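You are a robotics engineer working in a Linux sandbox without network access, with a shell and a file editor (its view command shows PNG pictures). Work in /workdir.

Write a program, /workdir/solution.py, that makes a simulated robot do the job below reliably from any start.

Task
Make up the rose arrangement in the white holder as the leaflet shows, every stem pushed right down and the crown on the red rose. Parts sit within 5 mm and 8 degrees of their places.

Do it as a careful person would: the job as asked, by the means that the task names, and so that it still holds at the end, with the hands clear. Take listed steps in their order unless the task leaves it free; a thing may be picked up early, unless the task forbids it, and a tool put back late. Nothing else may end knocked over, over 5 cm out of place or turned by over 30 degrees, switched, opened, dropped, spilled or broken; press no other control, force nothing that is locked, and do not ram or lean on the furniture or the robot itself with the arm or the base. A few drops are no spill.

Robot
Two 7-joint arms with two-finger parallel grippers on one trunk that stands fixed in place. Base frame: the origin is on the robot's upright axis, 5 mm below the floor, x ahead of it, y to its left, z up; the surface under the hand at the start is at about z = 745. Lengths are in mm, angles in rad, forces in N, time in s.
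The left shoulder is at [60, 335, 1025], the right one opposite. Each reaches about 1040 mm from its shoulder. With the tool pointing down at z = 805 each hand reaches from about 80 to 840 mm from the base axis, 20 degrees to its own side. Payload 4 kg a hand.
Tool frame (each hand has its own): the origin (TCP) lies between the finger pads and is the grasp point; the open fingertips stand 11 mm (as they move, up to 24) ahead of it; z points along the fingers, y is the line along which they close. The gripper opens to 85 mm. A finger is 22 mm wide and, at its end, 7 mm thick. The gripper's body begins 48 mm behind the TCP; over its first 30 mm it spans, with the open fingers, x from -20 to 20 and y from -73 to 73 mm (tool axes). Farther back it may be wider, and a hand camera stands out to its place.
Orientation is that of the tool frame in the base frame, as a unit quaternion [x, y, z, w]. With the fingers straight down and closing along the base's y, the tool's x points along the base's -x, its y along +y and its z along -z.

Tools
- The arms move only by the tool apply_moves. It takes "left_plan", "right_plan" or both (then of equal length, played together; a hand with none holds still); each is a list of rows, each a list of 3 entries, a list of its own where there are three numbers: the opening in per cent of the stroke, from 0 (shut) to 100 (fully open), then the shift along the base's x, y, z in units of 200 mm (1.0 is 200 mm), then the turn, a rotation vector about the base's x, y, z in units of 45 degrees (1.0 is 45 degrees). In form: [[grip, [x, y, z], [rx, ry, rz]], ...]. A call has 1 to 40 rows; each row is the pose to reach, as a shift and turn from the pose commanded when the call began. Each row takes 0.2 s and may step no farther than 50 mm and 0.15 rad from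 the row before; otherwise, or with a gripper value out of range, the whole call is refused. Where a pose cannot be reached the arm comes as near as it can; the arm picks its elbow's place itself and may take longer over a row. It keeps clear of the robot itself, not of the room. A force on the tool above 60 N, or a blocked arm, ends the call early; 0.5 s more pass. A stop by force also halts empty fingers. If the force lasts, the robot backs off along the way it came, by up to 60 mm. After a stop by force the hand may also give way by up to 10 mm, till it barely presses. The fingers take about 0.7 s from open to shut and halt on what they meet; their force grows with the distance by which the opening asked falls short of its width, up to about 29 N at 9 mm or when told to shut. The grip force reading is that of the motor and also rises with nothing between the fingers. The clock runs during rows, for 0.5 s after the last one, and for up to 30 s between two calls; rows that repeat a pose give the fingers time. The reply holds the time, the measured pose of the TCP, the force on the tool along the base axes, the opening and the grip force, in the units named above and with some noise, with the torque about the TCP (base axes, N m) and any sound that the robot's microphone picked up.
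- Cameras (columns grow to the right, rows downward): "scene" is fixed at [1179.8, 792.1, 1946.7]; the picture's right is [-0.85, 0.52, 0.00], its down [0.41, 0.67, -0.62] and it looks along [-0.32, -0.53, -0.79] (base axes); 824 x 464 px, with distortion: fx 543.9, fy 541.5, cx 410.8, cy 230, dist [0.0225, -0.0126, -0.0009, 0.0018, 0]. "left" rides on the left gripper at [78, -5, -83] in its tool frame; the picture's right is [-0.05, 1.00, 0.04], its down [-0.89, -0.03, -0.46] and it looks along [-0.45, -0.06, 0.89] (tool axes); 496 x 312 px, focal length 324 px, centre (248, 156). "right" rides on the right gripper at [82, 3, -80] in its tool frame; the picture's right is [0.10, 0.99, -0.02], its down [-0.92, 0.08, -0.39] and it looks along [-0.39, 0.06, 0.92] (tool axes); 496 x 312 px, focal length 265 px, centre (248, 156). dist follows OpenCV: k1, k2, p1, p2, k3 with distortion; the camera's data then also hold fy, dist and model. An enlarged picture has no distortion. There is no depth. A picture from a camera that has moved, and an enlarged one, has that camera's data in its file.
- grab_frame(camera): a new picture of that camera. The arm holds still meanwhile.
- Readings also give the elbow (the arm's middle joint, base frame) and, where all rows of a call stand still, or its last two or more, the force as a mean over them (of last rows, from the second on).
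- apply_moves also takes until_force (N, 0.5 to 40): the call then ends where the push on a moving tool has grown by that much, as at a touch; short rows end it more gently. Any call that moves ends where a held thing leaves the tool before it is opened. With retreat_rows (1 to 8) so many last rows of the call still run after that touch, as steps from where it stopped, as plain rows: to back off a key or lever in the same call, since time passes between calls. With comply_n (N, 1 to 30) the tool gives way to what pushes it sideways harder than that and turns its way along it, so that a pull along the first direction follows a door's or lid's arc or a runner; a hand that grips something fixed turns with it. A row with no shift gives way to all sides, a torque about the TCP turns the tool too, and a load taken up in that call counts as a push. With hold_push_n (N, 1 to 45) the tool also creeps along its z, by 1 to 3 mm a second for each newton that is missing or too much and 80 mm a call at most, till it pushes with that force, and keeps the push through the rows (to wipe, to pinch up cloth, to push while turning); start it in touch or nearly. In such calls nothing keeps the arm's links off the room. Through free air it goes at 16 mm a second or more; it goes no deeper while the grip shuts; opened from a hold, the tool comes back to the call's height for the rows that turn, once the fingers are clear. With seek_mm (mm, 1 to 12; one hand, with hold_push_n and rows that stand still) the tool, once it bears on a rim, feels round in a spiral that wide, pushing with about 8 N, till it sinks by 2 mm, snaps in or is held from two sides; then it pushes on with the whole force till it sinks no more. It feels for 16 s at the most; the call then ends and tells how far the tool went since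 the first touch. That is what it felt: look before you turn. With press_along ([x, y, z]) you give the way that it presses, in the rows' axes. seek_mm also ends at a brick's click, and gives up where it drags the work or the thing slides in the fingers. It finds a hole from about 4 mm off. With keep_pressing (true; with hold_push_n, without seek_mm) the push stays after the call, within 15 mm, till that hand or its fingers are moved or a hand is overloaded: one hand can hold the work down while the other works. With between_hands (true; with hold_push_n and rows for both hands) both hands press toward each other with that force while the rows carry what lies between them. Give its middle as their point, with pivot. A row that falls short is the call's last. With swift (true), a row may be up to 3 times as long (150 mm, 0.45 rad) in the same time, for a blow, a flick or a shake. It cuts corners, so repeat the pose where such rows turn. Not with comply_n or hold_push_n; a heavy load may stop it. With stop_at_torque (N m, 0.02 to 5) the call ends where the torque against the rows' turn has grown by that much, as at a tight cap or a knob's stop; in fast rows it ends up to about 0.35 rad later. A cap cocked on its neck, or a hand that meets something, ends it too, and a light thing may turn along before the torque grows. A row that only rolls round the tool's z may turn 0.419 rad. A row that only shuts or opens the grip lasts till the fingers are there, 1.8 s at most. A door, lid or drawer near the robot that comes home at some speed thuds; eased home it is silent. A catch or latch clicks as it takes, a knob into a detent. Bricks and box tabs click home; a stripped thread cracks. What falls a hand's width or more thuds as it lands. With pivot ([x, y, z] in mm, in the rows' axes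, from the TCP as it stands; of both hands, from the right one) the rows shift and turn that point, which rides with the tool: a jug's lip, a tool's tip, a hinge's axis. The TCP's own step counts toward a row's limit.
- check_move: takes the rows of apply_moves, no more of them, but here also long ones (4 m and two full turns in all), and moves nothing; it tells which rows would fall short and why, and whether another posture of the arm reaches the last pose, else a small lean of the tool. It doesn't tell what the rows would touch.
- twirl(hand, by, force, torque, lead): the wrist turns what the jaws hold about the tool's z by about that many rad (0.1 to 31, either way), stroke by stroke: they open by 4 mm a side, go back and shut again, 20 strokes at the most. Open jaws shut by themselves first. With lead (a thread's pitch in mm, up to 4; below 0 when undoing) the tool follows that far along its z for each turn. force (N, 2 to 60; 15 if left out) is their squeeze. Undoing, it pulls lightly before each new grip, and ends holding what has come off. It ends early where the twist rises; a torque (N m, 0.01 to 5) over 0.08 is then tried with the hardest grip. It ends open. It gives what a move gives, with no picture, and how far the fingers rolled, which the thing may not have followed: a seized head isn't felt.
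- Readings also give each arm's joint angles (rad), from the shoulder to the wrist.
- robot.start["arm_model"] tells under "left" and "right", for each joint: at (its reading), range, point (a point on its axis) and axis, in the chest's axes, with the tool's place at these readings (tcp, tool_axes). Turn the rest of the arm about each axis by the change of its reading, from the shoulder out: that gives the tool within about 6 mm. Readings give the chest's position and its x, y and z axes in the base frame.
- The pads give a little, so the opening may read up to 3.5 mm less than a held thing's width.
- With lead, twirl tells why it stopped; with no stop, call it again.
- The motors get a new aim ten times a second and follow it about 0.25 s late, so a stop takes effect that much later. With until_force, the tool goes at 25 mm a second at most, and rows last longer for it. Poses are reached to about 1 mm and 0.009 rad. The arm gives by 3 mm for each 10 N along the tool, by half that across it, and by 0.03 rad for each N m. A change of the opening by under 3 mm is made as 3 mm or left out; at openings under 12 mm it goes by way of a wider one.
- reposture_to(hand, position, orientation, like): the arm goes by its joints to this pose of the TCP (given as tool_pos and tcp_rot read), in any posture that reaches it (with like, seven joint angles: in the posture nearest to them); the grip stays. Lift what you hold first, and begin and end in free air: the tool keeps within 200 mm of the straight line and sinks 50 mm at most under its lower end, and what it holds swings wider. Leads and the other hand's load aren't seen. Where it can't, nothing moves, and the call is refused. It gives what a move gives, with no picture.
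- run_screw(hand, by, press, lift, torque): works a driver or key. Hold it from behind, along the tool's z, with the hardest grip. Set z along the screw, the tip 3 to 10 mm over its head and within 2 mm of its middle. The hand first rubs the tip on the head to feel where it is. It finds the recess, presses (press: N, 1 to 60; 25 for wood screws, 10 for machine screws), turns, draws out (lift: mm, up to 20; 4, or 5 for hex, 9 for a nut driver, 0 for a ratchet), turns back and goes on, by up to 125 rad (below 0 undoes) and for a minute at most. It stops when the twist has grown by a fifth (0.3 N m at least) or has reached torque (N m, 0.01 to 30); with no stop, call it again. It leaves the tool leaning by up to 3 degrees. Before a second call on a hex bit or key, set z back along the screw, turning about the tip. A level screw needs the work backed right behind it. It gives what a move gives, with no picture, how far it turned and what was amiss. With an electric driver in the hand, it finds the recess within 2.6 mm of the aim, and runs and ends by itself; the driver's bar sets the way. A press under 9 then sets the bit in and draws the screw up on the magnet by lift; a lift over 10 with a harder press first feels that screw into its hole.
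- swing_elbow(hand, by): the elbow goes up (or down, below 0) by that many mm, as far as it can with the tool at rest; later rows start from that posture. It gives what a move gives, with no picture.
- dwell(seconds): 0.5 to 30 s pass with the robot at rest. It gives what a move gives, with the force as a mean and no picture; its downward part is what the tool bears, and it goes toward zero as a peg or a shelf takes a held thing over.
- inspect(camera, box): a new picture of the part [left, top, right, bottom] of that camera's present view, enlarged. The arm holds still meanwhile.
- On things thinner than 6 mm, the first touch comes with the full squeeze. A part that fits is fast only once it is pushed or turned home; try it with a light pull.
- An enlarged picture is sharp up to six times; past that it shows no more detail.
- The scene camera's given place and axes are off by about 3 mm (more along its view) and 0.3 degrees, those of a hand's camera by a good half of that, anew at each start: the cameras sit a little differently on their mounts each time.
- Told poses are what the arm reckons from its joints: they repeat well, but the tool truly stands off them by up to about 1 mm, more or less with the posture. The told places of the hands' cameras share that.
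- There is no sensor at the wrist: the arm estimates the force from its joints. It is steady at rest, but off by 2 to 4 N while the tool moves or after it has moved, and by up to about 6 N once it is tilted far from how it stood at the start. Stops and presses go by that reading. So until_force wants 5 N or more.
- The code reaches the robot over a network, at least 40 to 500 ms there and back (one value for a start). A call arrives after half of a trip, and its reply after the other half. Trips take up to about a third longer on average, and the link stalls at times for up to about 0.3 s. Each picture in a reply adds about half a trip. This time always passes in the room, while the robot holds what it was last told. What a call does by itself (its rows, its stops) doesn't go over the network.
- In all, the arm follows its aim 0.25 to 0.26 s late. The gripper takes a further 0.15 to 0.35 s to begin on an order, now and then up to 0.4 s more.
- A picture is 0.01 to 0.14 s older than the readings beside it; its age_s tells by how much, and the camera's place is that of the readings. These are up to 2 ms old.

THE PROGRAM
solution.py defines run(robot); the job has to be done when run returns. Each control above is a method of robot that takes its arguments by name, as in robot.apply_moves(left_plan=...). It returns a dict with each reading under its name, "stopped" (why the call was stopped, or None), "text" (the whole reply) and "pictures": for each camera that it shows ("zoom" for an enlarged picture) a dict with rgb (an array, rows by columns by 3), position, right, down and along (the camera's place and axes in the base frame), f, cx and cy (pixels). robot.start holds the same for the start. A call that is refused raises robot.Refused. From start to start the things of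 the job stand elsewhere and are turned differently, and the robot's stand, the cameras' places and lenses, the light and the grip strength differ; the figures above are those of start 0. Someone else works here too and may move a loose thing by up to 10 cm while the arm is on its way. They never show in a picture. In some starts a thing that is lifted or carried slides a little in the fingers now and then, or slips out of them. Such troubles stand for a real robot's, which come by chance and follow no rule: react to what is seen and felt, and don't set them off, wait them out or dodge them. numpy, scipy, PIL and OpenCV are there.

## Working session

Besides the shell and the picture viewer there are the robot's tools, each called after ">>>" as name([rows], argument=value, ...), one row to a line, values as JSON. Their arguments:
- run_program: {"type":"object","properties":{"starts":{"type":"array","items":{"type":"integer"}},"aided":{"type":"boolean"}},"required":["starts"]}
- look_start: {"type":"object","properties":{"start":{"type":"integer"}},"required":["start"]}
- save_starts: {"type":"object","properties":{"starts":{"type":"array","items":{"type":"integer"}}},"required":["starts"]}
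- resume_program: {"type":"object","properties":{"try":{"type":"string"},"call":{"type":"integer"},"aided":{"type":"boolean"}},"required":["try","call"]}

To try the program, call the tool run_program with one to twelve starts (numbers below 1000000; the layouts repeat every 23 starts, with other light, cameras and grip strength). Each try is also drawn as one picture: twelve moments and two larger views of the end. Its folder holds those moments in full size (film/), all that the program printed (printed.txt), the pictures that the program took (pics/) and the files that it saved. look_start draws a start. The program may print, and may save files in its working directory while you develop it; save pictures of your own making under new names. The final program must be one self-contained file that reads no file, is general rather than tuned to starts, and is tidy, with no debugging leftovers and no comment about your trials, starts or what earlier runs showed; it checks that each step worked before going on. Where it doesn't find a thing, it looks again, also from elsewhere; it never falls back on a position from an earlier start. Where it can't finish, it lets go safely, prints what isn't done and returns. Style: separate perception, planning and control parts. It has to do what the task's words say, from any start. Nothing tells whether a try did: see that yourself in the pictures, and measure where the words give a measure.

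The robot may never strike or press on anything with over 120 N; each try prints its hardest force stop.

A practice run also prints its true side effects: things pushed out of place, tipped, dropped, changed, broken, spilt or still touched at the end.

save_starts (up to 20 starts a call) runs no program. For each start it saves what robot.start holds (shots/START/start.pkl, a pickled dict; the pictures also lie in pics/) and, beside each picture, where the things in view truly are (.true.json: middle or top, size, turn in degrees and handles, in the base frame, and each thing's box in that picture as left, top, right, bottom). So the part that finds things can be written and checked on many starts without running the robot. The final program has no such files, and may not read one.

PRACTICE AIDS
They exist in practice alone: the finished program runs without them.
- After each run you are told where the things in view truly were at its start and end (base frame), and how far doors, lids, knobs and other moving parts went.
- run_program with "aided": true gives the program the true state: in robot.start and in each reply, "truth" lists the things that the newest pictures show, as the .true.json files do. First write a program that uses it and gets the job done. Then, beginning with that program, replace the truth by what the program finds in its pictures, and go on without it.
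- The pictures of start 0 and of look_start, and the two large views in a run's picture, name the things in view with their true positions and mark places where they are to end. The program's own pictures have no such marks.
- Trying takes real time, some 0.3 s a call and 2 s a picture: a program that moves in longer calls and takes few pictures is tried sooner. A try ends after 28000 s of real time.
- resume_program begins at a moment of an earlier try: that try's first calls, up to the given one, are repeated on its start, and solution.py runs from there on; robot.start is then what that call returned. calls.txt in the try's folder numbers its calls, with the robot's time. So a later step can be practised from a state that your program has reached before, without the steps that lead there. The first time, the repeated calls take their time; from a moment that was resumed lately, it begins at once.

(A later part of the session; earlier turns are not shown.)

```bash
cd /workdir && cat src/00_head.py src/10_view.py src/12_fit.py
```

```text
"""Makes up the rose arrangement in the leaflet's order: frill, ring of cream roses, red rose, butterflies, crown.

Perception fits models of the parts to the pictures of all three cameras. Planning chooses viewpoints, grasps and
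routes among what perception has found. Control moves the arms, and checks each step by eye and by touch.
Lengths are in mm and angles in rad, in the base frame, unless said otherwise.
"""

import copy
from collections import Counter
from contextlib import contextmanager, suppress
from dataclasses import dataclass
from functools import cached_property, partial
from itertools import product

import cv2
import numpy as np
from scipy import ndimage
from scipy.optimize import least_squares
from scipy.sparse.csgraph import dijkstra
from scipy.spatial import ConvexHull
from scipy.spatial.transform import Rotation

HANDS = ("left", "right")
UP = np.array([0.0, 0.0, 1.0])
USUAL_TABLE = 745.0  # only to aim the first looks; the true height is measured


# ---------------------------------------------------------------- Geometry

def other(hand):
    return HANDS[hand == HANDS[0]]


def unit(v):
    v = np.asarray(v, float)
    return v / np.maximum(np.linalg.norm(v, axis=-1, keepdims=True), 1e-12)


def norm(v):
    return np.linalg.norm(v, axis=-1)


def dot(a, b):
    return np.sum(a * b, axis=-1)


def across(v, axis):
    """The part of v that is square to a unit axis."""
    return v - dot(v, axis)[..., None] * axis


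def heading(angle):
    """Level unit vector(s) at an angle from the base's x."""
    angle = np.asarray(angle, float)
    return np.stack([np.cos(angle), np.sin(angle), np.zeros_like(angle)], axis=-1)


def circle(count):
    return np.arange(count) * 2 * np.pi / count


def bearing(v):
    return np.arctan2(v[..., 1], v[..., 0])


def wrap(angle, period=2 * np.pi):
    return (angle + period / 2) % period - period / 2


def ramp(value, low, high):
    """0 at low, rising evenly to 1 at high."""
    return np.clip((value - low) / (high - low), 0, 1)


def cheapest(cost, count):
    """Indices of the lowest finite costs, the lowest first."""
    return np.argsort(cost)[:min(count, np.isfinite(cost).sum())]


def angle_between(a, b):
    return np.arccos(np.clip(dot(unit(a), unit(b)), -1, 1))


def turn(rotvec):
    """Rotation matrices of rotation vectors, in any array shape."""
    rotvec = np.asarray(rotvec, float)
    return Rotation.from_rotvec(rotvec.reshape(-1, 3)).as_matrix().reshape(rotvec.shape + (3,))


def turn_between(start, end):
    """Rotation vector, in base axes, that takes one orientation to another."""
    return Rotation.from_matrix(end @ np.swapaxes(start, -1, -2)).as_rotvec()


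def axes_from(z, x=None):
    """Right-handed axes (as columns) with this z, and an x as near as can be to the given one."""
    z = unit(z)
    if x is None:
        x = np.eye(3)[np.argmin(np.abs(z), axis=-1)]
    x = unit(across(np.asarray(x, float), z))
    z = np.broadcast_to(z, x.shape)
    return np.stack([x, np.cross(z, x), z], axis=-1)


class Pose:
    """A rigid placement, or an array of them: position p and axes r (as columns)."""

    def __init__(self, p, r):
        self.p, self.r = np.asarray(p, float), np.asarray(r, float)

    def __matmul__(self, other):
        return Pose(self.p + (self.r @ other.p[..., None])[..., 0], self.r @ other.r)

    def __getitem__(self, index):
        return Pose(self.p[index], self.r[index])

    def inverse(self):
        back = np.swapaxes(self.r, -1, -2)
        return Pose(-(back @ self.p[..., None])[..., 0], back)

    def shifted(self, by):
        p = self.p + by
        return Pose(p, np.broadcast_to(self.r, p.shape + (3,)))

    def place(self, points):
        """Local points (n, 3) in the outer frame."""
        return np.asarray(points, float) @ np.swapaxes(self.r, -1, -2) + self.p[..., None, :]

    def point(self, *xyz):
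        return self.p + self.r @ np.array(xyz, float)

    def local(self, points):
        return (points - self.p) @ self.r

    x = property(lambda self: self.r[..., 0])
    y = property(lambda self: self.r[..., 1])
    z = property(lambda self: self.r[..., 2])


def joined(poses):
    """Several arrays of poses as one."""
    return Pose(np.vstack([pose.p.reshape(-1, 3) for pose in poses]), np.vstack([pose.r.reshape(-1, 3, 3) for pose in poses]))


# ---------------------------------------------------------------- Perception: pictures

LIGHT, GREEN, WARM, RED = range(4)


class Mounting:
    """How a camera truly sits against what the robot tells: on its bracket, and with the arm that carries it."""

    def __init__(self):
        self.slip, self.drift = Pose(np.zeros(3), np.eye(3)), np.zeros(3)
        self.casts = {False: [], True: []}

    def correct(self, told):
        return told.shifted(self.drift) @ self.slip

    def colour_cast(self, rgb, enlarged):
        """How reddish and yellowish grey looks in a picture; never far from the camera's first pictures."""
        light, tints = log_colours(rgb[::2, ::2])
        cast, earlier = np.zeros(2), self.casts[enlarged]
        for limit in (0.3, 0.12):
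            grey = (norm(tints - cast) < limit) & (light > 4) & (rgb[::2, ::2].max(axis=2) < 248)
            if grey.mean() > 0.02:
                cast = np.median(tints[grey], axis=0)
        earlier.append(cast)
        usual = np.median(earlier[:7], axis=0)
        return cast if norm(cast - usual) < 0.06 else usual


def log_colours(rgb):
    """Log brightness, and the log ratios of red to green and of green to blue."""
    logs = np.log(cv2.GaussianBlur(rgb.astype(np.float32), (0, 0), 0.7) + 12)
    return logs[..., 1], -np.diff(logs, axis=2)


class View:
    """A picture without distortion, and where its camera stood."""

    def __init__(self, picture, mounting, enlarged=False):
        self.rgb, self.f = np.ascontiguousarray(picture["rgb"], np.uint8), picture["f"]
        self.centre = np.array([picture["cx"], picture["cy"]]) - 0.5
        if "dist" in picture:
            lens = np.array([[self.f, 0, self.centre[0]], [0, picture["fy"], self.centre[1]], [0, 0, 1]])
            plain = np.array([[self.f, 0, self.centre[0]], [0, self.f, self.centre[1]], [0, 0, 1]])
            self.rgb = cv2.undistort(self.rgb, lens, np.asarray(picture["dist"], float), None, plain)
        axes = np.column_stack([picture["right"], picture["down"], picture["along"]])
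        self.told = Pose(picture["position"], Rotation.from_matrix(axes).as_matrix())
        self.size = np.array(self.rgb.shape[1::-1])
        self.mounting, self.cast = mounting, mounting.colour_cast(self.rgb, enlarged)

    @property
    def pose(self):
        return self.mounting.correct(self.told)

    def project(self, points, pose=None):
        """Pixels of points, and how many pixels a millimetre makes there."""
        local = (pose or self.pose).local(points)
        scale = self.f / np.maximum(local[..., 2], 1e-3)
        return local[..., :2] * scale[..., None] + self.centre, scale

    def rays(self, pixels):
        flat = (np.asarray(pixels, float) - self.centre) / self.f
        return unit(np.concatenate([flat, np.ones(flat.shape[:-1] + (1,))], axis=-1)) @ self.pose.r.T

    def at_height(self, pixels, z):
        rays, eye = self.rays(pixels), self.pose.p
        return eye + rays * ((z - eye[2]) / np.minimum(rays[..., 2], -1e-3))[..., None]

    def shows(self, points, margin=0):
        pixels = self.project(points)[0]
        return np.all((pixels >= margin) & (pixels <= self.size - 1 - margin), axis=-1)

    def sample(self, points, layer=None):
        """The tones, or another layer of the picture, at points (n, ..., 3); NaN outside the picture."""
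        layer = self.tones if layer is None else layer
        pixels = np.clip(self.project(points)[0], -9, 9999).astype(np.float32).reshape(len(points), -1, 2)
        values = cv2.remap(layer, pixels, None, cv2.INTER_LINEAR, borderValue=(np.nan,) * 4)
        return values.reshape(points.shape[:-1] + layer.shape[2:])

    @cached_property
    def tones(self):
        """Log brightness and how green, warm (wood, gold) and red each pixel is, with the colour cast taken out."""
        light, tints = log_colours(self.rgb)
        reddish, yellowish = np.moveaxis(tints - self.cast, 2, 0)
        red = np.maximum(reddish - np.maximum(yellowish, 0) - 0.1, 0)
        green = np.maximum(-reddish - np.maximum(-yellowish, 0), 0)
        warm = np.maximum(reddish + yellowish, 0) * ramp(red, 0.3, 0.1)
        return np.dstack([light, green, warm, red]).astype(np.float32)

    def copy(self):
        twin = copy.copy(self)
        twin.tones = self.tones.copy()
        return twin

    def erase(self, tone, points, radius):
        """Takes a tone out round points that have been accounted for."""
        mask = np.zeros(self.tones.shape[:2], np.uint8)
        for pixel, scale in zip(*self.project(points[self.shows(points, -20)])):
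            cv2.circle(mask, (round(pixel[0]), round(pixel[1])), int(radius * scale) + 1, 1, -1)
        self.tones[mask > 0, tone] = 0


def blobs(mask):
    """The pixels (column, row) of each connected part of a mask."""
    labels = ndimage.label(mask, np.ones((3, 3)))[0]
    for number, box in enumerate(ndimage.find_objects(labels), 1):
        yield (np.argwhere(labels[box] == number) + [box[0].start, box[1].start])[:, ::-1]


def disc(diameter):
    size = max(3, int(diameter) | 1)
    return cv2.getStructuringElement(cv2.MORPH_ELLIPSE, (size, size))


# ---------------------------------------------------------------- Perception: fitting shapes to pictures

def soft(contrast, half):
    """A contrast squeezed to between -1 and 1; what lies outside the picture counts for nothing."""
    return np.nan_to_num(contrast / (np.abs(contrast) + half))


def climb(score, pose, shift, swing, pivot=0.0, rounds=14):
    """The pose of highest score near a given one. Shift and swing spread the search along and about the base axes."""
    random = np.random.default_rng(0)
    spread = np.diag(np.r_[np.broadcast_to(shift, 3), np.broadcast_to(swing, 3)] ** 2.0)
    mean, anchor = np.zeros(6), pose.point(0, 0, pivot)

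    def moved(steps):
        axes = turn(steps[..., 3:]) @ pose.r
        return Pose(anchor + steps[..., :3] - pivot * axes[..., 2], axes)

    for _ in range(rounds):
        steps = random.multivariate_normal(np.zeros(6), spread, 120, check_valid="ignore")
        steps[0] = 0
        best = steps[np.argsort(-score(moved(mean + steps)))[:14]]
        weights = np.log(15 / np.arange(1, 15))
        mean = mean + weights @ best / weights.sum()
        spread = 0.25 * spread + 0.6 * (best.T * weights) @ best / weights.sum()
    return moved(mean)


def support(match, views, poses):
    """How well each picture bears out each pose, (view, pose); a picture in which the thing is hidden says nothing."""
    return np.array([np.maximum(match(view, poses), 0) for view in views]).reshape(len(views), len(poses.p))


def facing(view, poses, height):
    """The poses turned about their z till their x points to the camera, and the cosine of z to the line of sight."""
    sight = unit(view.pose.p - poses.point(0, 0, height))
    return Pose(poses.p, axes_from(poses.z, sight + 1e-6)), dot(sight, poses.z)


def outline(view, poses, section, count=16):
    """Points round the outline of a convex solid of revolution as a camera sees it, and their outward normals."""
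    poses, cosine = facing(view, poses, section[:, 1].mean())
    sine, angles = np.sqrt(1 - np.minimum(cosine ** 2, 1))[:, None], circle(count) + np.pi / count
    normals = np.stack(np.broadcast_arrays(-cosine[:, None] * np.cos(angles), np.sin(angles), sine * np.cos(angles)), axis=-1)
    level = normals * [1, 1, 0]
    corner = section[np.argmax(np.stack([norm(level), normals[..., 2]], axis=-1) @ section.T, axis=-1)]
    return poses.place(corner[..., :1] * unit(level) + corner[..., 1:] * UP), normals @ np.swapaxes(poses.r, -1, -2)


def upright(places, yaws=(0.0,)):
    """Poses that stand at each of the places with each of the turns."""
    return Pose(np.repeat(places, len(yaws), axis=0), np.tile(turn(np.outer(yaws, UP)), (len(places), 1, 1)))


def thinned(points, cell):
    """One of the points in each cell of a grid."""
    return points[np.unique(np.floor(points / cell), axis=0, return_index=True)[1]]


def grid_around(middle, radius, step):
    offsets = np.mgrid[-radius:radius + 1:step, -radius:radius + 1:step, 0:1].reshape(3, -1).T
    return middle + offsets[norm(offsets) <= radius]
```

```bash
cd /workdir && cat src/14_holder.py src/16_kinds.py
```

```text
# ---------------------------------------------------------------- Perception: the holder and the cameras' errors

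class Holder:
    """The holder, by the middle of its foam's top. All things of the set are of one scale with it."""

    HEIGHT, DISH, FOAM, DEPTH, CHAMFER = 99.4, 71.0, 75.0, 42.4, 2.5
    CENTRE, RING, OUTER = [0], [1, 2, 3, 4, 5, 6], [7, 8, 9]
    RADII = np.array([0] + [53.0] * 6 + [65.3] * 3)
    ANGLES = np.radians([0, 0, 60, 120, 180, 240, 300, 90, 210, 330])

    def __init__(self, top):
        self.top, self.yaw, self.scale = top, 0.0, 1.0

    table = property(lambda self: self.top[2] - self.HEIGHT * self.scale)
    holes = property(lambda self: self.top + self.scale * self.RADII[:, None] * heading(self.ANGLES + self.yaw))

    def solids(self):
        foot = Pose([*self.top[:2], self.table], np.eye(3))
        sections = ([(0, 0), (76, 0), (76, 8), (0, 14)], [(0, 10), (50, 10), (68, 58), (0, 58)],
                    [(0, 56), (78, 56), (90, 69), (90, 73), (0, 73)], [(0, 70), (77, 70), (76, 99.4), (0, 99.4)])
        return [Lathe(foot, self.scale * np.array(section)) for section in sections]

    def match(self, view, poses):
        """The foam's outline shows between the roses even when all its holes are filled."""
        edge, normals = outline(view, poses, self.scale * np.array([(76.5, -26), (76.5, -3), (74, 0)]), 120)
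        return soft((view.sample(edge - 0.8 * normals) - view.sample(edge + 0.8 * normals))[..., GREEN], 0.4).mean(axis=1)


def find_foam(views):
    """Places where a picture shows a green patch as large as the foam, the likeliest first."""
    found = []
    for view in views:
        for pixels in blobs(view.tones[..., GREEN] > 0.15):
            if len(pixels) > 200:
                points = view.at_height(pixels, USUAL_TABLE + Holder.HEIGHT - 8)
                width = 4 * np.sqrt(np.abs(np.linalg.eigvalsh(np.cov(points[:, :2].T))))
                if width[0] > 70 and 120 < width[1] < 215 and norm(points.mean(axis=0)[:2]) < 1100:
                    found.append((np.abs(width - 2 * Holder.FOAM).sum(), points.mean(axis=0)))
    return [np.array([*place[:2], USUAL_TABLE + Holder.HEIGHT]) for _, place in sorted(found, key=lambda f: f[0])]


def foam_holes(view, scale):
    """Pixels of dark round spots with green all round, in a picture of so many pixels a millimetre."""
    level = cv2.GaussianBlur(view.rgb[..., 1].astype(np.float32), (0, 0), 0.6) + 1
    ground = cv2.morphologyEx(cv2.blur(level, (3, 3)), cv2.MORPH_CLOSE, np.ones(disc(14 * scale).shape))
    darkness = ramp(level / ground, 0.66, 0.48)
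    spots = []
    for pixels in blobs(darkness > 0):
        weights, span = darkness[pixels[:, 1], pixels[:, 0]], np.ptp(pixels, axis=0) + 1
        if span.max() < 12 * scale + 2 and len(pixels) > 0.5 * span.prod() and weights.sum() > 14 * scale ** 2:
            middle = np.average(pixels, axis=0, weights=weights)
            ring = middle + 6.5 * scale * heading(circle(12))[:, :2]
            if np.mean(ndimage.map_coordinates(view.tones[..., GREEN], ring.T[::-1], order=0) > 0.1) > 0.8:
                spots.append(middle)
    return np.reshape(spots, (-1, 2))


class Sighting:
    """Which of the foam's holes a picture shows where, if the holder is within a reach and a swing of its known place."""

    def __init__(self, view, holder, reach, swing, among=range(10)):
        among = np.array(among)
        spots = foam_holes(view, view.project(holder.top)[1])
        points = view.at_height(spots, holder.top[2] - holder.CHAMFER) + holder.CHAMFER * UP - holder.top
        self.view, self.pixels, self.numbers, best = view, spots[:0], among[:0], 0
        for spin in np.linspace(-swing, swing, 2 * int(swing / 0.04) + 1):
            gaps = points[:, None] - (holder.holes[among] - holder.top) @ turn(spin * UP).T
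            for shift in gaps[norm(gaps) < reach]:
                misses = norm(gaps - shift)
                merit = ramp(misses.min(axis=0), 6, 2).sum() - 0.1 * abs(spin) - 0.002 * norm(shift)
                if merit > best:
                    near = misses.min(axis=1) < 5.5
                    best, self.pixels, self.numbers = merit, spots[near], among[misses.argmin(axis=1)[near]]
                    self.top, self.yaw = holder.top + shift, holder.yaw + spin

    def errors(self, holder):
        """How far each hole is seen from where the holder has it, in mm across the view."""
        pixels, scale = self.view.project(holder.holes[self.numbers] - holder.CHAMFER * UP)
        return (pixels - self.pixels) / scale[:, None]


def calibrate(holder, sightings, mountings):
    """Fits the holder's place and size together with the errors of the cameras and the arms."""
    usual = np.array([2, 2, 2, 3, 3, 3, 0.7, 0.7, 0.7] * len(HANDS) + [3, 3, 6, 5, 5, 5, 0, 0, 0])

    def misfit(values):
        holder.top, holder.yaw, holder.scale = values[:3].copy(), values[3], values[4]
        for name, errors in zip(HANDS + ("scene",), (values[5:] * usual).reshape(-1, 3, 3)):
            mountings[name].slip, mountings[name].drift = Pose(errors[0], turn(errors[1] / 1000)), errors[2]
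        parts = [values[5:]]
        for sighting in sightings:
            errors = sighting.errors(holder)
            parts += [(errors - errors.mean(axis=0)).ravel() / 0.12, errors.mean(axis=0) / 0.3]
        return np.concatenate(parts)

    start = np.r_[holder.top, holder.yaw, holder.scale, np.zeros(len(usual))]
    misfit(least_squares(misfit, start, loss="soft_l1", f_scale=3, x_scale="jac").x)


def follow_holder(holder, sightings):
    """Slides and turns the holder on the table to where its holes are seen now."""
    before = np.r_[holder.top[:2], holder.yaw]

    def misfit(values):
        holder.top, holder.yaw = np.r_[values[:2], holder.top[2]], values[2]
        return np.concatenate([sighting.errors(holder).ravel() for sighting in sightings] + [(values - before) * [0.1, 0.1, 3]])

    misfit(least_squares(misfit, np.r_[sightings[0].top[:2], sightings[0].yaw]).x)


# ---------------------------------------------------------------- Perception: the parts of the set
# A part's pose has its origin at the stem's tip or in the middle of the foot, and its z towards the top.
# Lying about, a stem rises by a slope (as a sine) up to the steepest.

STEM_RADIUS = 2.5
HALF_HOLE = 19.0  # about half the depth of the holes that the stems stand in


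def stem_match(view, poses, tone, length, hidden=0.0):
    """How clearly a picture shows a stem of that tone, and how clearly it ends at the tip."""
    poses, cosine = facing(view, poses, 0)
    heights = np.linspace(4, length - 4, 7)
    probes = np.array([(0, y, h) for h in heights for y in (-4.6, -1.2, 1.2, 4.6)])
    values = view.sample(poses.place(probes))[..., tone].reshape(-1, 7, 4)
    ridge = soft(np.minimum(values[..., 1] - values[..., 0], values[..., 2] - values[..., 3]), 0.08)
    in_sight = ramp(length - np.reshape(hidden, (-1, 1)) - heights, 0, 6)
    onward = unit(across(poses.z, unit(view.pose.p - poses.p)))[:, None]
    end = view.sample(poses.point(0, 0, 2)[:, None] + np.array([[-4.0], [0]]) * onward)[..., tone]
    return (np.sum(ridge * in_sight, axis=1) / np.maximum(in_sight.sum(axis=1), 3),
            soft(end[:, 1] - end[:, 0], 0.08) * in_sight[:, 0])


def golden_edge(view, inner, inward, outer, outward, gleam):
    """How clearly it is more golden behind the inner points of an edge than beyond its outer ones."""
    steps = [view.sample(inner - width * inward) - view.sample(outer + width * outward) for width in (1, 2.4)]
    return soft(np.array(steps) @ [gleam, 0, 1, 0], 0.15).mean(axis=(0, 2))


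class Rose:
    tone, steepest = GREEN, 0.9
    SWAY = 6.0  # how far off its place the red one's top can lean in the hole

    def __init__(self, colour, scale):
        self.name, self.red = colour + " rose", colour == "red"
        self.length = scale * (113.7 if self.red else 89.1)
        self.stem, self.middle, self.radius = self.length - 43.5 * scale, self.length - 23 * scale, 22.3 * scale
        self.thickness, self.bud = 2 * self.radius, 13.4 * scale
        self.head = scale * np.array([(0, -42), (7, -42), (19, -34), (22.3, -27), (22, -16), (10, 0), (0, 0)]) + [0, self.length]

    def solids(self, pose):
        return [Lathe(pose, self.head), Rod(pose.point(0, 0, STEM_RADIUS), pose.point(0, 0, self.stem), STEM_RADIUS)]

    def head_match(self, view, poses):
        edge, normals = outline(view, poses, self.head[2:])
        middle = poses.point(0, 0, self.middle + 4)[:, None]
        inside, outside = view.sample(edge - 2.5 * normals), view.sample(edge + 2.5 * normals)
        face = view.sample(middle + (edge - middle) * np.resize([0.3, 0.65], 16)[:, None])
        if self.red:
            return soft(inside - outside, 0.15)[..., RED].mean(axis=1) * 0.6 + soft(face[..., RED], 0.1).mean(axis=1) * 0.4
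        step = soft(np.abs(inside - outside) @ [1, 2, 1.5, 2], 0.25).mean(axis=1)
        tinted = ramp(face[..., WARM], 0.02, 0.08) * ramp(face[..., WARM], 0.55, 0.4)
        cream = tinted * ramp(face[..., GREEN] + face[..., RED], 0.15, 0.05)
        return 1.2 * step * np.nan_to_num(cream).mean(axis=1)

    standing_match = head_match

    def match(self, view, poses):
        turned, cosine = facing(view, poses, self.stem)
        hidden = np.maximum(0, self.radius * cosine / np.sqrt(1.0001 - cosine ** 2) - 13)
        ridge, end = stem_match(view, poses, GREEN, self.stem, hidden)
        calyx = view.sample(turned.place(10 * heading(np.linspace(-1.4, 1.4, 5)) + (self.stem + 4) * UP))
        calyx = soft(calyx[..., GREEN], 0.08).mean(axis=1) * ramp(cosine, 0.45, 0.15)
        return 0.4 * ridge + 0.15 * end + 0.1 * calyx + 0.4 * self.head_match(view, poses)


class Butterfly:
    """Its wings spread along its x."""

    name, tone, steepest, thickness = "butterfly", WARM, 0.6, 2 * STEM_RADIUS
    WING = np.array([(3, 104.2), (9.8, 95.6), (15.8, 95.3), (19.2, 100), (19, 109), (14.4, 114.4), (19.1, 119.6), (23.9, 124.8),
                     (24.5, 134.2), (14.4, 132.9), (3, 124.3)])

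    def __init__(self, scale):
        self.length, self.stem, self.middle, self.radius = scale * np.array([134.5, 96, 116, 24.6])
        corners = scale * np.insert(self.WING, 1, 0, axis=1)
        edge, normals = (corners[1:] + corners[:-1]) / 2, unit(np.cross([0, 1, 0], np.diff(corners, axis=0)))
        self.corners, self.edge, self.normals = (np.vstack([half, half * [-1, 1, 1]]) for half in (corners, edge, normals))

    def solids(self, pose):
        wings = Box(Pose(pose.point(0, 0, self.middle), pose.r), [self.radius, 3, self.length - self.middle])
        return [wings, Rod(pose.point(0, 0, STEM_RADIUS), pose.point(0, 0, self.stem), STEM_RADIUS)]

    def head_match(self, view, poses, gleam=0.0):
        edge, normals, faces = poses.place(self.edge), self.normals @ np.swapaxes(poses.r, -1, -2), poses.y[:, None]
        outward = unit(np.cross(np.cross(faces, normals), view.pose.p - edge))
        outward *= np.sign(dot(outward, normals))[..., None]
        return golden_edge(view, edge, normals, edge + 1.2 * np.abs(dot(outward, faces))[..., None] * outward, outward, gleam)

    def standing_match(self, view, poses):
        """From above the wings often show edge-on and gleam; then their outermost corners tell where they are."""
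        corners = poses.place(self.corners)
        ways = unit(np.cross(view.pose.p - poses.point(0, 0, self.middle), poses.y))[:, None] * [[1], [-1]]
        outermost = np.argmax(ways @ np.swapaxes(unit(corners - view.pose.p), -1, -2), axis=2)
        tips = np.take_along_axis(corners, outermost[..., None], axis=1)
        return 0.8 * self.head_match(view, poses, 0.3) + 0.2 * golden_edge(view, tips, ways, tips, ways, 0.3)

    def match(self, view, poses):
        ridge, end = stem_match(view, poses, WARM, self.stem)
        return 0.4 * ridge + 0.05 * end + 0.6 * self.head_match(view, poses)


class Crown:
    name, tone, stem = "crown", WARM, 0

    def __init__(self, scale):
        self.length, self.middle, self.radius = scale * np.array([20.9, 10, 18.2])
        self.section = scale * np.array([(0, 0), (15.6, 0), (18.2, 20.9), (0, 20.9)])
        self.band = scale * np.array([(0, 0), (15.6, 0), (16.5, 12), (0, 12)])
        self.pearl_ring, self.pearl = scale * (16.4 * heading(circle(48)) + 20.4 * UP), scale * 1.82

    def solids(self, pose):
        return [Lathe(pose, self.section)]

    def match(self, view, poses):
        edge, normals = outline(view, poses, self.band, 20)
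        inside, outside = (view.sample(edge + side * normals)[..., WARM] for side in (-1.2, 2.5))
        turned = facing(view, poses, self.middle)[0]
        wall = view.sample(turned.place(self.band[1, 0] * heading(circle(16)) + 5 * UP))[..., WARM]
        light = view.sample(turned.place(self.pearl_ring))
        light = np.nan_to_num(light[..., LIGHT] - light[..., WARM])
        beaded = np.abs(light @ np.exp(8j * circle(48))) / 48
        return 0.45 * soft(inside - outside, 0.2).mean(axis=1) + 0.3 * soft(wall, 0.3).mean(axis=1) + 0.4 * soft(beaded, 0.1)

    def pearliness(self, view, near):
        """How much each pixel looks like the middle of a pearl: pale, with an edge all round."""
        size = self.pearl * view.project(near)[1]

        def moved(by):
            return cv2.warpAffine(view.tones, np.c_[np.eye(2), size * by[:2]], view.tones.shape[1::-1], borderMode=cv2.BORDER_REPLICATE)

        edges = [soft(np.abs(moved((1 - width) * way) - moved((1 + width) * way)).sum(axis=-1), 0.2)
                 for way in heading(circle(10)) for width in (0.2, 0.45)]
        return 2 * np.mean(edges, axis=0) ** 3 * ramp(cv2.GaussianBlur(view.tones[..., WARM], (0, 0), size / 2.5), 0.35, 0.15)


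class Frill:
    name, tone, stem = "frill", LIGHT, 0

    def __init__(self, scale):
        self.length, self.middle, self.radius = scale * np.array([66.4, 63, 106])
        self.foot, self.slope = 81 * scale, np.radians(21)
        self.section = np.array([(0, 0), (self.foot + 3, 0), (self.radius + 3, self.length), (0, self.length)])

    def solids(self, pose):
        return [Lathe(pose, [*self.section[1:3], *(self.section[2:0:-1] - [6, 0])])]

    def match(self, view, poses, width=6.0):
        """Its rim is a black zigzag, between white pleats and whatever lies beyond."""
        ways = heading(circle(91))
        rim = poses.place(self.radius * ways + self.middle * UP)
        normals = unit(np.cross(np.cross(UP, ways) @ np.swapaxes(poses.r, -1, -2), rim - view.pose.p))
        light = [view.sample(rim + side * normals)[..., LIGHT] for side in (-width, -width / 6, width / 6, width)]
        return 1.3 * soft(np.minimum(light[0], light[3]) - (light[1] + light[2]) / 2, 0.25).mean(axis=1)


class Block:
    """The wooden block that the stems stand in."""

    name, middle, stem = "block", 0.0, 0
    DEPTH = 32.2
    ROSE_HOLES = [(-35.5, -85.5), (35.5, -85.5), (-71, -22.6), (0, -22.6), (71, -22.6), (-35.5, 40), (35.5, 40)]
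    PICK_HOLES = [(-69, 96.5), (0, 96.5), (69, 96.5)]

    def __init__(self, scale):
        self.half = scale * np.array([94.8, 113.8, 19])
        self.bottoms = scale * np.insert(self.ROSE_HOLES + self.PICK_HOLES, 2, 38 - self.DEPTH, axis=1)

    def solids(self, pose):
        return [Box(Pose(pose.point(0, 0, self.half[2]), pose.r), self.half)]

    def match(self, view, poses, width=3.0):
        normals = np.repeat(heading(circle(4)), 8, axis=0)
        foot = (normals + np.cross(UP, normals) * np.tile(np.linspace(-0.85, 0.85, 8), 4)[:, None]) * self.half
        foot, normals = poses.place(foot), normals @ np.swapaxes(poses.r, -1, -2)
        edge = foot + 2 * self.half[2] * UP * (dot(normals, view.pose.p - foot) < 0)[..., None]
        step = soft((view.sample(edge - width * normals) - view.sample(edge + width * normals))[..., WARM], 0.15)
        mouths = poses.place(self.bottoms * [1, 1, 0] + 2 * self.half[2] * UP)
        around = view.sample(mouths[:, :, None] + 9 * heading(circle(4)))[..., LIGHT].min(axis=2)
        return step.mean(axis=1) + 0.5 * np.maximum(soft(around - view.sample(mouths)[..., LIGHT], 0.3), 0).mean(axis=1)


class Leaflet:
    """A folded board that stands like a tent. Its pose is in the middle of the ridge, with x from the print to the back."""

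    name, middle, stem = "leaflet", 0.0, 0
    WIDTH, SPREAD = 1.575, 0.56
    PRINTS = [(0.138, 0.68, 0.085, GREEN, 1), (0.372, 0.11, 0.05, RED, 1), (0.862, 0.726, 0.02, RED, 1), (0.859, 0.218, 0.085, LIGHT, -1)]

    def __init__(self, table):
        self.table = table

    def solids(self, pose):
        height = pose.p[2] - self.table
        slants = [height * (side * self.SPREAD * pose.x - UP) for side in (-1, 1)]
        return [Box(Pose(pose.p + slant / 2, axes_from(slant, pose.y)), [self.WIDTH * height / 2 + 4, 6, norm(slant) / 2 + 4])
                for slant in slants]

    def on_face(self, right, up):
        """Points of the print, given as shares of its width and height, for a leaflet 1 mm high."""
        right, up = np.broadcast_arrays(right, up)
        return np.stack([self.SPREAD * (up - 1), self.WIDTH * (0.5 - right), up - 1], axis=-1)

    def blank(self, views, pose):
        """Takes the print's green out of the pictures: the spots of the face that most of them show as green."""
        spots = pose.place((pose.p[2] - self.table) * self.on_face(*np.mgrid[0:1:120j, 0:1:90j]))
        greens = np.array([view.sample(spots, cv2.dilate(view.tones[..., GREEN], disc(3))) for view in views])
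        printed = spots[np.sum(greens > 0.07, axis=0) > np.maximum(1, 0.45 * np.isfinite(greens).sum(axis=0))]
        for view in views:
            view.erase(GREEN, printed, 3)

    def match(self, view, poses):
        def tones(right, up):
            return view.sample(Pose(poses.p, (poses.p[:, 2, None, None] - self.table) * poses.r).place(self.on_face(right, up)))

        total, ring, run = 0, heading(circle(8)) * [1, 1.37, 0], np.linspace(0.08, 0.92, 8)
        for right, up, radius, tone, sign in self.PRINTS:
            inside, outside = (tones(right + size * ring[:, 0], up + size * ring[:, 1]) for size in (0.6 * radius, radius + 0.03))
            total = total + 0.18 * soft(sign * (inside - outside)[..., tone], 0.15).mean(axis=1)
        for inner, outer in ((0.01, -0.015), (0.99, 1.015)):
            steps = np.hstack([tones(inner, run) - tones(outer, run), tones(run, inner) - tones(run, outer)])
            total = total + 0.2 * soft(steps[..., LIGHT], 0.15).mean(axis=1)
        return total


class Thing:
    """Something that was found: its kind and pose, the pictures that show it, and how clearly the two best do."""

    def __init__(self, kind, pose, views=(), seen=(0.0,)):
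        self.kind, self.pose = kind, pose
        self.views = [view for view, merit in zip(views, seen) if merit > 0.3]
        self.best, self.second = np.sort(np.r_[0, 0, seen])[:-3:-1]
        self.clarity, self.stands = self.best + self.second, False

    middle = property(lambda self: self.pose.point(0, 0, self.kind.middle))

    def solids(self):
        return self.kind.solids(self.pose)

    def is_like(self, rival):
        return self.kind is rival.kind and norm(self.middle - rival.middle) < self.kind.radius


def solids_of(things):
    return [solid for thing in things for solid in thing.solids()]
```

```bash
cd /workdir && cat src/60_arm.py src/62_cameras.py src/64_lookout.py src/66_florist.py
```

```text
# ---------------------------------------------------------------- Control: the arms and the cameras

class Trouble(Exception):
    """A step didn't go as planned."""


class NoWay(Trouble):
    """An arm can't get to a pose; nothing has been touched."""


class Arm:
    """Moves one arm and keeps its latest readings."""

    ROW_TURN, MOST_ROWS = 0.14, 40

    def __init__(self, robot, hand, readings):
        self.robot, self.hand, self.readings = robot, hand, readings
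        chest = Pose(readings["chest position"], np.array(readings["chest axes"]).T)
        self.kinematics, self.mounting = Kinematics(readings["arm_model"][hand], chest), Mounting()
        self.opening, self.load = min(self.width, 85.0), None

    def _read(self, name):
        return np.array(self.readings[f"{self.hand}_{name}"], float)

    pose = property(lambda self: Pose(self._read("tool_pos") + self.mounting.drift, Rotation.from_quat(self._read("tcp_rot")).as_matrix()))
    joints = property(lambda self: self._read("joint angles"))
    width = property(lambda self: float(self._read("width")))
    balls = property(lambda self: np.vstack([hand_balls(self.width)] + ([self.load.balls()] if self.load else [])))
    part = property(lambda self: self.pose @ self.load.hold.inverse())

    def _note(self, reply):
        """Takes in a reply; gives why the call was stopped, if it was."""
        self.readings.update({key: value for key, value in reply.items() if key != "pictures"})
        if self.load and self.width < 0.8:
            name, self.load = self.load.kind.name, None
            raise Trouble(f"the {name} has slipped out of the {self.hand} hand")
        return reply["stopped"]

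    def _rows(self, goal, step, least=1):
        """Rows that lead straight to a pose in steps that the robot takes."""
        shift, twist = goal.p - self.pose.p, turn_between(self.pose.r, goal.r)
        count = int(np.clip(np.ceil(max(norm(shift) / step, norm(twist) / self.ROW_TURN)), least, self.MOST_ROWS))
        return {f"{self.hand}_plan": [[self.opening / 0.85, (share * shift / 200).tolist(), (share * twist / (np.pi / 4)).tolist()]
                                      for share in np.arange(1, count + 1) / count]}

    def _move(self, **order):
        try:
            return self._note(self.robot.apply_moves(**order))
        except self.robot.Refused as refusal:
            raise NoWay(f"the {self.hand} arm's move was refused: {refusal}") from None

    def _in_reach(self, rows):
        with suppress(self.robot.Refused):
            return "fall short" not in self.robot.check_move(**rows)["text"]

    def grip(self, opening):
        self.opening = float(np.clip(opening, 0, 85))
        self.load = None if opening else self.load
        self._move(**self._rows(self.pose, 1, 3))

    def let_go(self, opening):
        self.grip(opening)
        self.line(self.pose.shifted(-APPROACH * self.pose.z), 8)

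    def push(self, goal, step, force):
        """Goes straight towards a pose till it meets that force, and doesn't stay pressing; gives how far short it is."""
        rows = self._rows(goal, step)
        if not self._in_reach(rows):
            raise NoWay(f"a pose is out of the {self.hand} arm's reach")
        stopped = self._move(**rows, until_force=force)
        short = goal.p - self.pose.p
        if stopped and self.load:
            self.grip(0)
        elif not stopped and norm(short) > 2:
            self.line(self.pose.shifted(-0.85 * short), 2)
        return norm(short)

    def line(self, goal, step=20.0):
        """Goes straight through free air, as near to a pose as the arm can."""
        if norm(goal.p - self.pose.p) > 0.3 or norm(turn_between(self.pose.r, goal.r)) > 0.006:
            self._unhindered(self._move(**self._rows(goal, step)))

    def _unhindered(self, stopped):
        if stopped:
            if self.load:
                self.grip(0)
            raise Trouble(f"the {self.hand} arm was stopped on its way: {stopped}")

    def _swing(self, posture, goal=None, halvings=2):
        """Goes by the joints to a posture; in halves, if the robot won't go in one."""
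        pose = goal or self.kinematics.forward(posture)[0]
        try:
            self._unhindered(self._note(self.robot.reposture_to(
                hand=self.hand, position=(pose.p - self.mounting.drift).tolist(),
                orientation=Rotation.from_matrix(pose.r).as_quat().tolist(), like=posture.tolist())))
        except self.robot.Refused as refusal:
            if not halvings:
                raise NoWay(f"the {self.hand} arm can't change its posture: {refusal}") from None
            self._swing((self.joints + posture) / 2, None, halvings - 1)
            self._swing(posture, goal, halvings - 1)

    def travel(self, goal, posture, solids, floor):
        """Draws back into the open, goes round the solids and comes in to a pose, in about the given posture."""
        router = Router(self.kinematics, self.balls, solids, floor)
        self.line(router.open_air(self.pose, self.joints)[0])
        over, posture = router.open_air(goal, posture)
        stops = router.route(self.joints, posture) if router.gaps(posture[None]) > 5 else None
        if stops is None:
            raise NoWay(f"there is no clear way for the {self.hand} arm")
        for stop in stops[:-1]:
            self._swing(stop)
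        self._swing(posture, over)
        if norm(self.pose.p - over.p) > 6 or norm(turn_between(self.pose.r, over.r)) > 0.05:
            raise NoWay(f"the {self.hand} arm fell short on its way")
        if norm(goal.p - over.p) > 1 and self.push(goal, 5, 10) > 4:
            self.line(over, 5)
            raise Trouble(f"the {self.hand} hand met something on its way")


class Cameras:
    """Takes pictures."""

    def __init__(self, robot, arms):
        self.robot, self.arms = robot, arms
        self.mountings = {hand: arms[hand].mounting for hand in HANDS} | {"scene": Mounting()}
        given = robot.start["pictures"]
        self.first = {name: self._view(given[name], name) if name in given else self.whole(name) for name in self.mountings}
        self.mounts = {hand: arms[hand].pose.inverse() @ self.first[hand].told for hand in HANDS}
        self.eye = self.first["scene"].told.p

    def _view(self, picture, camera, enlarged=False):
        return View(picture, self.mountings[camera], enlarged)

    def whole(self, camera):
        return self._view(self.robot.grab_frame(camera=camera)["pictures"][camera], camera)

    def close_up(self, camera, points, margin):
        """An enlarged picture that takes in the points and a margin (mm) round them."""
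        lens = self.first[camera]
        told = self.arms[camera].pose @ self.mounts[camera] if camera in HANDS else lens.told
        pixels, scale = lens.project(np.atleast_2d(points), lens.mounting.correct(told))
        low = np.clip((pixels - margin * scale[:, None]).min(axis=0), 0, lens.size - 40)
        high = np.clip((pixels + margin * scale[:, None]).max(axis=0), low + 40, lens.size)
        if np.max((high - low) / lens.size) > 0.9:
            return self.whole(camera)
        box = [int(value) for value in (*low, *high)]
        return self._view(self.robot.inspect(camera=camera, box=box)["pictures"]["zoom"], camera, True)


# ---------------------------------------------------------------- Control: getting about and looking

class Lookout:
    """Takes the hands from place to place, and keeps the scene up to date with their cameras."""

    def __init__(self, robot):
        readings = dict(robot.start)
        self.arms = {hand: Arm(robot, hand, readings) for hand in HANDS}
        self.cameras = Cameras(robot, self.arms)
        self.scene, self.parked, self.visited = None, set(), np.zeros((0, 3))

    def _room(self, hand):
        """What an arm has to keep clear of. It stays high till the leaflet, the tallest thing, has been found."""
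        beside = self.arms[other(hand)]
        solids = beside.kinematics.solids(beside.joints, 25)
        if self.scene and self.scene.leaflet:
            return solids + self.scene.obstacles(), self.scene.table + (50 if self.scene.surveyed else 140)
        return solids, USUAL_TABLE + 305

    def travel(self, hand, goal, posture):
        self.parked.discard(hand)
        self.arms[hand].travel(goal, posture, *self._room(hand))

    def _travel_to_any(self, hand, goals):
        for goal, posture in goals:
            with suppress(NoWay):
                self.travel(hand, goal, posture)
                return True
        return False

    def park(self, hand):
        work = self.scene.ground if self.scene else np.array([[600, 0, USUAL_TABLE]])
        if hand not in self.parked and self._travel_to_any(hand, resting_poses(self.arms[hand].kinematics, work, self.cameras.eye)):
            self.parked.add(hand)

    def aim(self, hand, target, eyes, cost, roll=0.0):
        """Points a hand's camera at the target from the cheapest eye that it can get to; tells whether it could."""
        arm, mount = self.arms[hand], self.cameras.mounts[hand]
        if arm.opening > 20:
            arm.grip(14)
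        arrived = self._travel_to_any(hand, viewpoints(arm.kinematics, arm.joints, mount, arm.balls, target, eyes, cost, *self._room(hand), roll))
        self.visited = np.vstack([self.visited[-20:], (arm.pose @ mount).p])
        return arrived

    def _staleness(self, eyes):
        """A cost on camera places near those of the latest looks."""
        return 0.5 * ramp(norm(eyes[:, None] - self.visited), 150, 0).sum(axis=1)

    def nearer(self, point):
        """The hand that gets to a point more easily."""
        return min(HANDS, key=lambda hand: norm(point - self.arms[hand].kinematics.shoulder) + 150 * (hand in self.parked))

    def find_holder(self):
        """Finds the holder, learns the cameras' errors on it, and takes stock of the table."""
        views = list(self.cameras.first.values())
        for angle in (0, 0.5, -0.5, 1, -1):
            for top in find_foam(views)[:2]:
                self.scene = Scene(Holder(top))
                overviews = self._calibrate()
                if overviews:
                    return self.survey(views=overviews)
            self.scene, target = None, 650 * heading(angle) + USUAL_TABLE * UP
            hand, eyes = self.nearer(target), eyes_around(target, [560], [60, 75])
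            self.park(other(hand))
            self.aim(hand, target, eyes, norm(eyes) / 100)
            views = [self.cameras.whole(hand), self.cameras.whole("scene")]
        raise Trouble("the holder wasn't found")

    def _calibrate(self):
        """Looks at the foam's holes with all cameras. Gives the wide pictures, or nothing if the pictures disagree."""
        scene, holder, sightings, overviews = self.scene, self.scene.holder, [], []

        def sight(camera, margin):
            sighting = Sighting(self.cameras.close_up(camera, holder.top, margin), holder, 45, 0.1 if sightings else np.pi / 3)
            if len(sighting.numbers) >= 6:
                sightings.append(sighting)
                holder.top, holder.yaw = sighting.top, sighting.yaw

        def hover(hand, offset, roll):
            eyes = eyes_around(holder.top, norm(offset) * np.array([1, 1.15, 1.3]), [45, 55, 65, 75, 85])
            return self.aim(hand, holder.top, eyes, norm(eyes - holder.top - offset) / 100, roll)

        first = other(self.nearer(holder.top))
        for hand in (first, other(first)):
            self.park(other(hand))
            side = bearing(self.arms[hand].kinematics.shoulder - holder.top)
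            for sign in (-1, 1):
                if hover(hand, 130 * heading(side + sign) + 370 * UP, 1.2 * sign):
                    overviews.append(self.cameras.whole(hand))
                    sight(hand, 100)
            if sightings and not scene.leaflet:
                calibrate(holder, sightings, self.cameras.mountings)
                scene.find_fixtures(overviews + list(self.cameras.first.values()))
            for sign in (1, -1):
                if scene.leaflet and hover(hand, 20 * heading(side) + 190 * UP, 1.2 * sign):
                    sight(hand, 78)
        self.park(other(first))
        sight("scene", 100)
        if len(sightings) < 3:
            return []
        calibrate(holder, sightings, self.cameras.mountings)
        scene.size_up()
        return overviews if all(norm(sighting.errors(holder).mean(axis=0)) < 2 for sighting in sightings) else []

    def survey(self, focus=None, views=(), rounds=3):
        """Looks over the table, most of all round the focus, till all parts are found or the rounds are over."""
        scene, aimed = self.scene, []
        for hand in HANDS:
            self.park(hand)
        views = [*views, self.cameras.close_up("scene", scene.holder.top, 480)]
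        for round_number in range(rounds):
            while len(aimed) < 3 * (round_number + 1) or len(views) < 7 > len(aimed):
                target, eyes, cost = next_view(scene, views, aimed, focus)
                aimed.append(target)
                hand = self.nearer(target)
                self.park(other(hand))
                if self.aim(hand, target, eyes, cost + self._staleness(eyes)):
                    views.append(self.cameras.whole(hand))
            if scene.take_stock(views):
                return

    def _view_holder(self, hand, elevation, focus, fresh):
        """Pictures of the holder by a hand's camera, which is aimed near the focus, and by the scene camera."""
        top, beside = self.scene.holder.top + 30 * UP, self.arms[other(hand)]
        target = top if focus is None else (top + 2 * focus) / 3
        eyes = eyes_around(target, [270, 340, 420], [50, 62, 75, 85])
        ways = unit(eyes - target)
        cost = np.abs(np.degrees(np.arcsin(ways[:, 2])) - elevation) / 15 + norm(eyes - target) / 150 + 2 * ways @ unit(self.cameras.eye - top)
        hidden = ~sight_is_free(eyes[:, None], self.scene.holder.holes, beside.kinematics.solids(beside.joints, 5))
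        aimed = self.aim(hand, target, eyes, cost + 4 * hidden.mean(axis=1) + fresh * self._staleness(eyes))
        return [self.cameras.close_up(camera, top, 135) for camera in [hand] * aimed + ["scene"]]

    def track_holder(self, hand, focus=None, fresh=False):
        """Makes sure where the holder stands; gives the pictures that show it, the scene camera's last."""
        for elevation in (60 if fresh else 75, 85, 55):
            views = self._view_holder(hand, elevation, focus, fresh)
            if self.scene.track_holder(views):
                return views
            self.scene.track_holder([self.cameras.whole(hand), self.cameras.close_up("scene", self.scene.holder.top, 240)])
            focus, fresh = None, True
        raise Trouble("the holder isn't where it was")

    def examine(self, hand, kind, place, looks=3):
        """Looks at a place of the arrangement, from new sides if something seems amiss; tells whether it holds such a part."""
        self.park(other(hand))
        views, seen = [], False
        for look in range(looks):
            views = views[:-1] + self.track_holder(hand, self.scene.seat(place).point(0, 0, kind.middle), look > 0)
            seen = self.scene.check_place(views, kind, place) or seen
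            if seen and self.scene.flaw(place) in (None, "leaning")[:look + 1]:
                break
        return seen

    def review(self, hand):
        """Looks at the tall parts, which later work may have rocked, and notes those that need a closer look."""
        self.park(other(hand))
        scene, views = self.scene, self.track_holder(hand)
        for place, thing in list(scene.seated.items()):
            if thing.kind in scene.tall and (not scene.check_place(views, thing.kind, place) or scene.flaw(place)):
                scene.forget(scene.seated[place])


# ---------------------------------------------------------------- Control: the job

class Florist:
    """Fills the places of the arrangement in the leaflet's order, and checks each before it goes on."""

    STEPS, PATIENCE, CORRECTIONS = 200, 25, 9  # the most steps, setbacks, and corrections of one part

    def __init__(self, lookout):
        self.lookout, self.scene, self.handler = lookout, lookout.scene, Handler(lookout)
        self.corrections, self.reviewed = Counter(), False

    def arrange(self):
        """Works till all is seated. After a setback, or a fit that breaks down, it frees its hand and takes stock anew."""
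        scene, steps = self.scene, iter(range(self.STEPS))
        for setbacks in range(self.PATIENCE):
            try:
                if setbacks:
                    self._recover()
                for _ in steps:
                    if scene.unchecked:
                        self._check(scene.unchecked[0])
                    elif scene.next_kind() in (scene.crown, None) and not self.reviewed:
                        self.reviewed = True
                        self.lookout.review(self.handler.arm.hand)
                    elif scene.next_kind():
                        self._transfer(scene.next_kind())
                return
            except (Trouble, ValueError) as trouble:
                print(f"Setback: {trouble}.")
        self._free_hand()

    def _transfer(self, kind):
        """Takes a part of that kind and seats it, or puts it where it can be taken better."""
        scene = self.scene
        if not scene.spares(kind):
            raise Trouble(f"no {kind.name} is to be seen")
        self.reviewed = False
        pick = self.handler.take(scene.spares(kind))
        if pick and not (pick.direct and self.handler.seat()):
            self.handler.put_aside()
            self.lookout.survey(self.handler.arm.pose.p)

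    def _check(self, place):
        """Looks whether a part sits well in its place, and corrects it if it doesn't."""
        scene, kind = self.scene, self.scene.seated[place].kind
        if not self.lookout.examine(self.handler.arm.hand, kind, place):
            scene.unseat(place)
            raise Trouble(f"the {kind.name} isn't seen in its place")
        if scene.flaw(place) and self.corrections[place] < self.CORRECTIONS:
            self.corrections[place] += 1
            self.reviewed = False
            if isinstance(kind, Rose):
                self.handler.press(place)
            elif kind is scene.butterfly and (self.corrections[place] % 3 or "crown" in scene.seated):
                self.handler.straighten(place)
            else:
                scene.admit([scene.unseat(place)])

    def _free_hand(self):
        if self.handler.arm.load:
            with suppress(Trouble):
                self.handler.put_aside()
        if self.handler.arm.load:
            self.handler.set_down()

    def _recover(self):
        """Finds the holder and the loose parts anew. A part that is nowhere about may have dropped into its place."""
        scene, lookout, arm = self.scene, self.lookout, self.handler.arm
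        self._free_hand()
        focus, kind = arm.pose.p, scene.next_kind()
        lookout.track_holder(arm.hand)
        if kind:
            lookout.survey(focus)
            for place in scene.open_places(kind):
                if scene.lacking(kind) and lookout.examine(arm.hand, kind, place, looks=1):
                    scene.forget(scene.seated[place])


def run(robot):
    lookout = Lookout(robot)
    try:
        lookout.find_holder()
        Florist(lookout).arrange()
    except Trouble as trouble:
        print(f"Stopped: {trouble}.")
    for hand in HANDS:
        with suppress(Trouble):
            lookout.park(hand)
    shortfalls = lookout.scene.shortfalls() if lookout.scene else ["everything"]
    print(f"Not done: {'; '.join(shortfalls)}." if shortfalls else "The arrangement is complete.")
```

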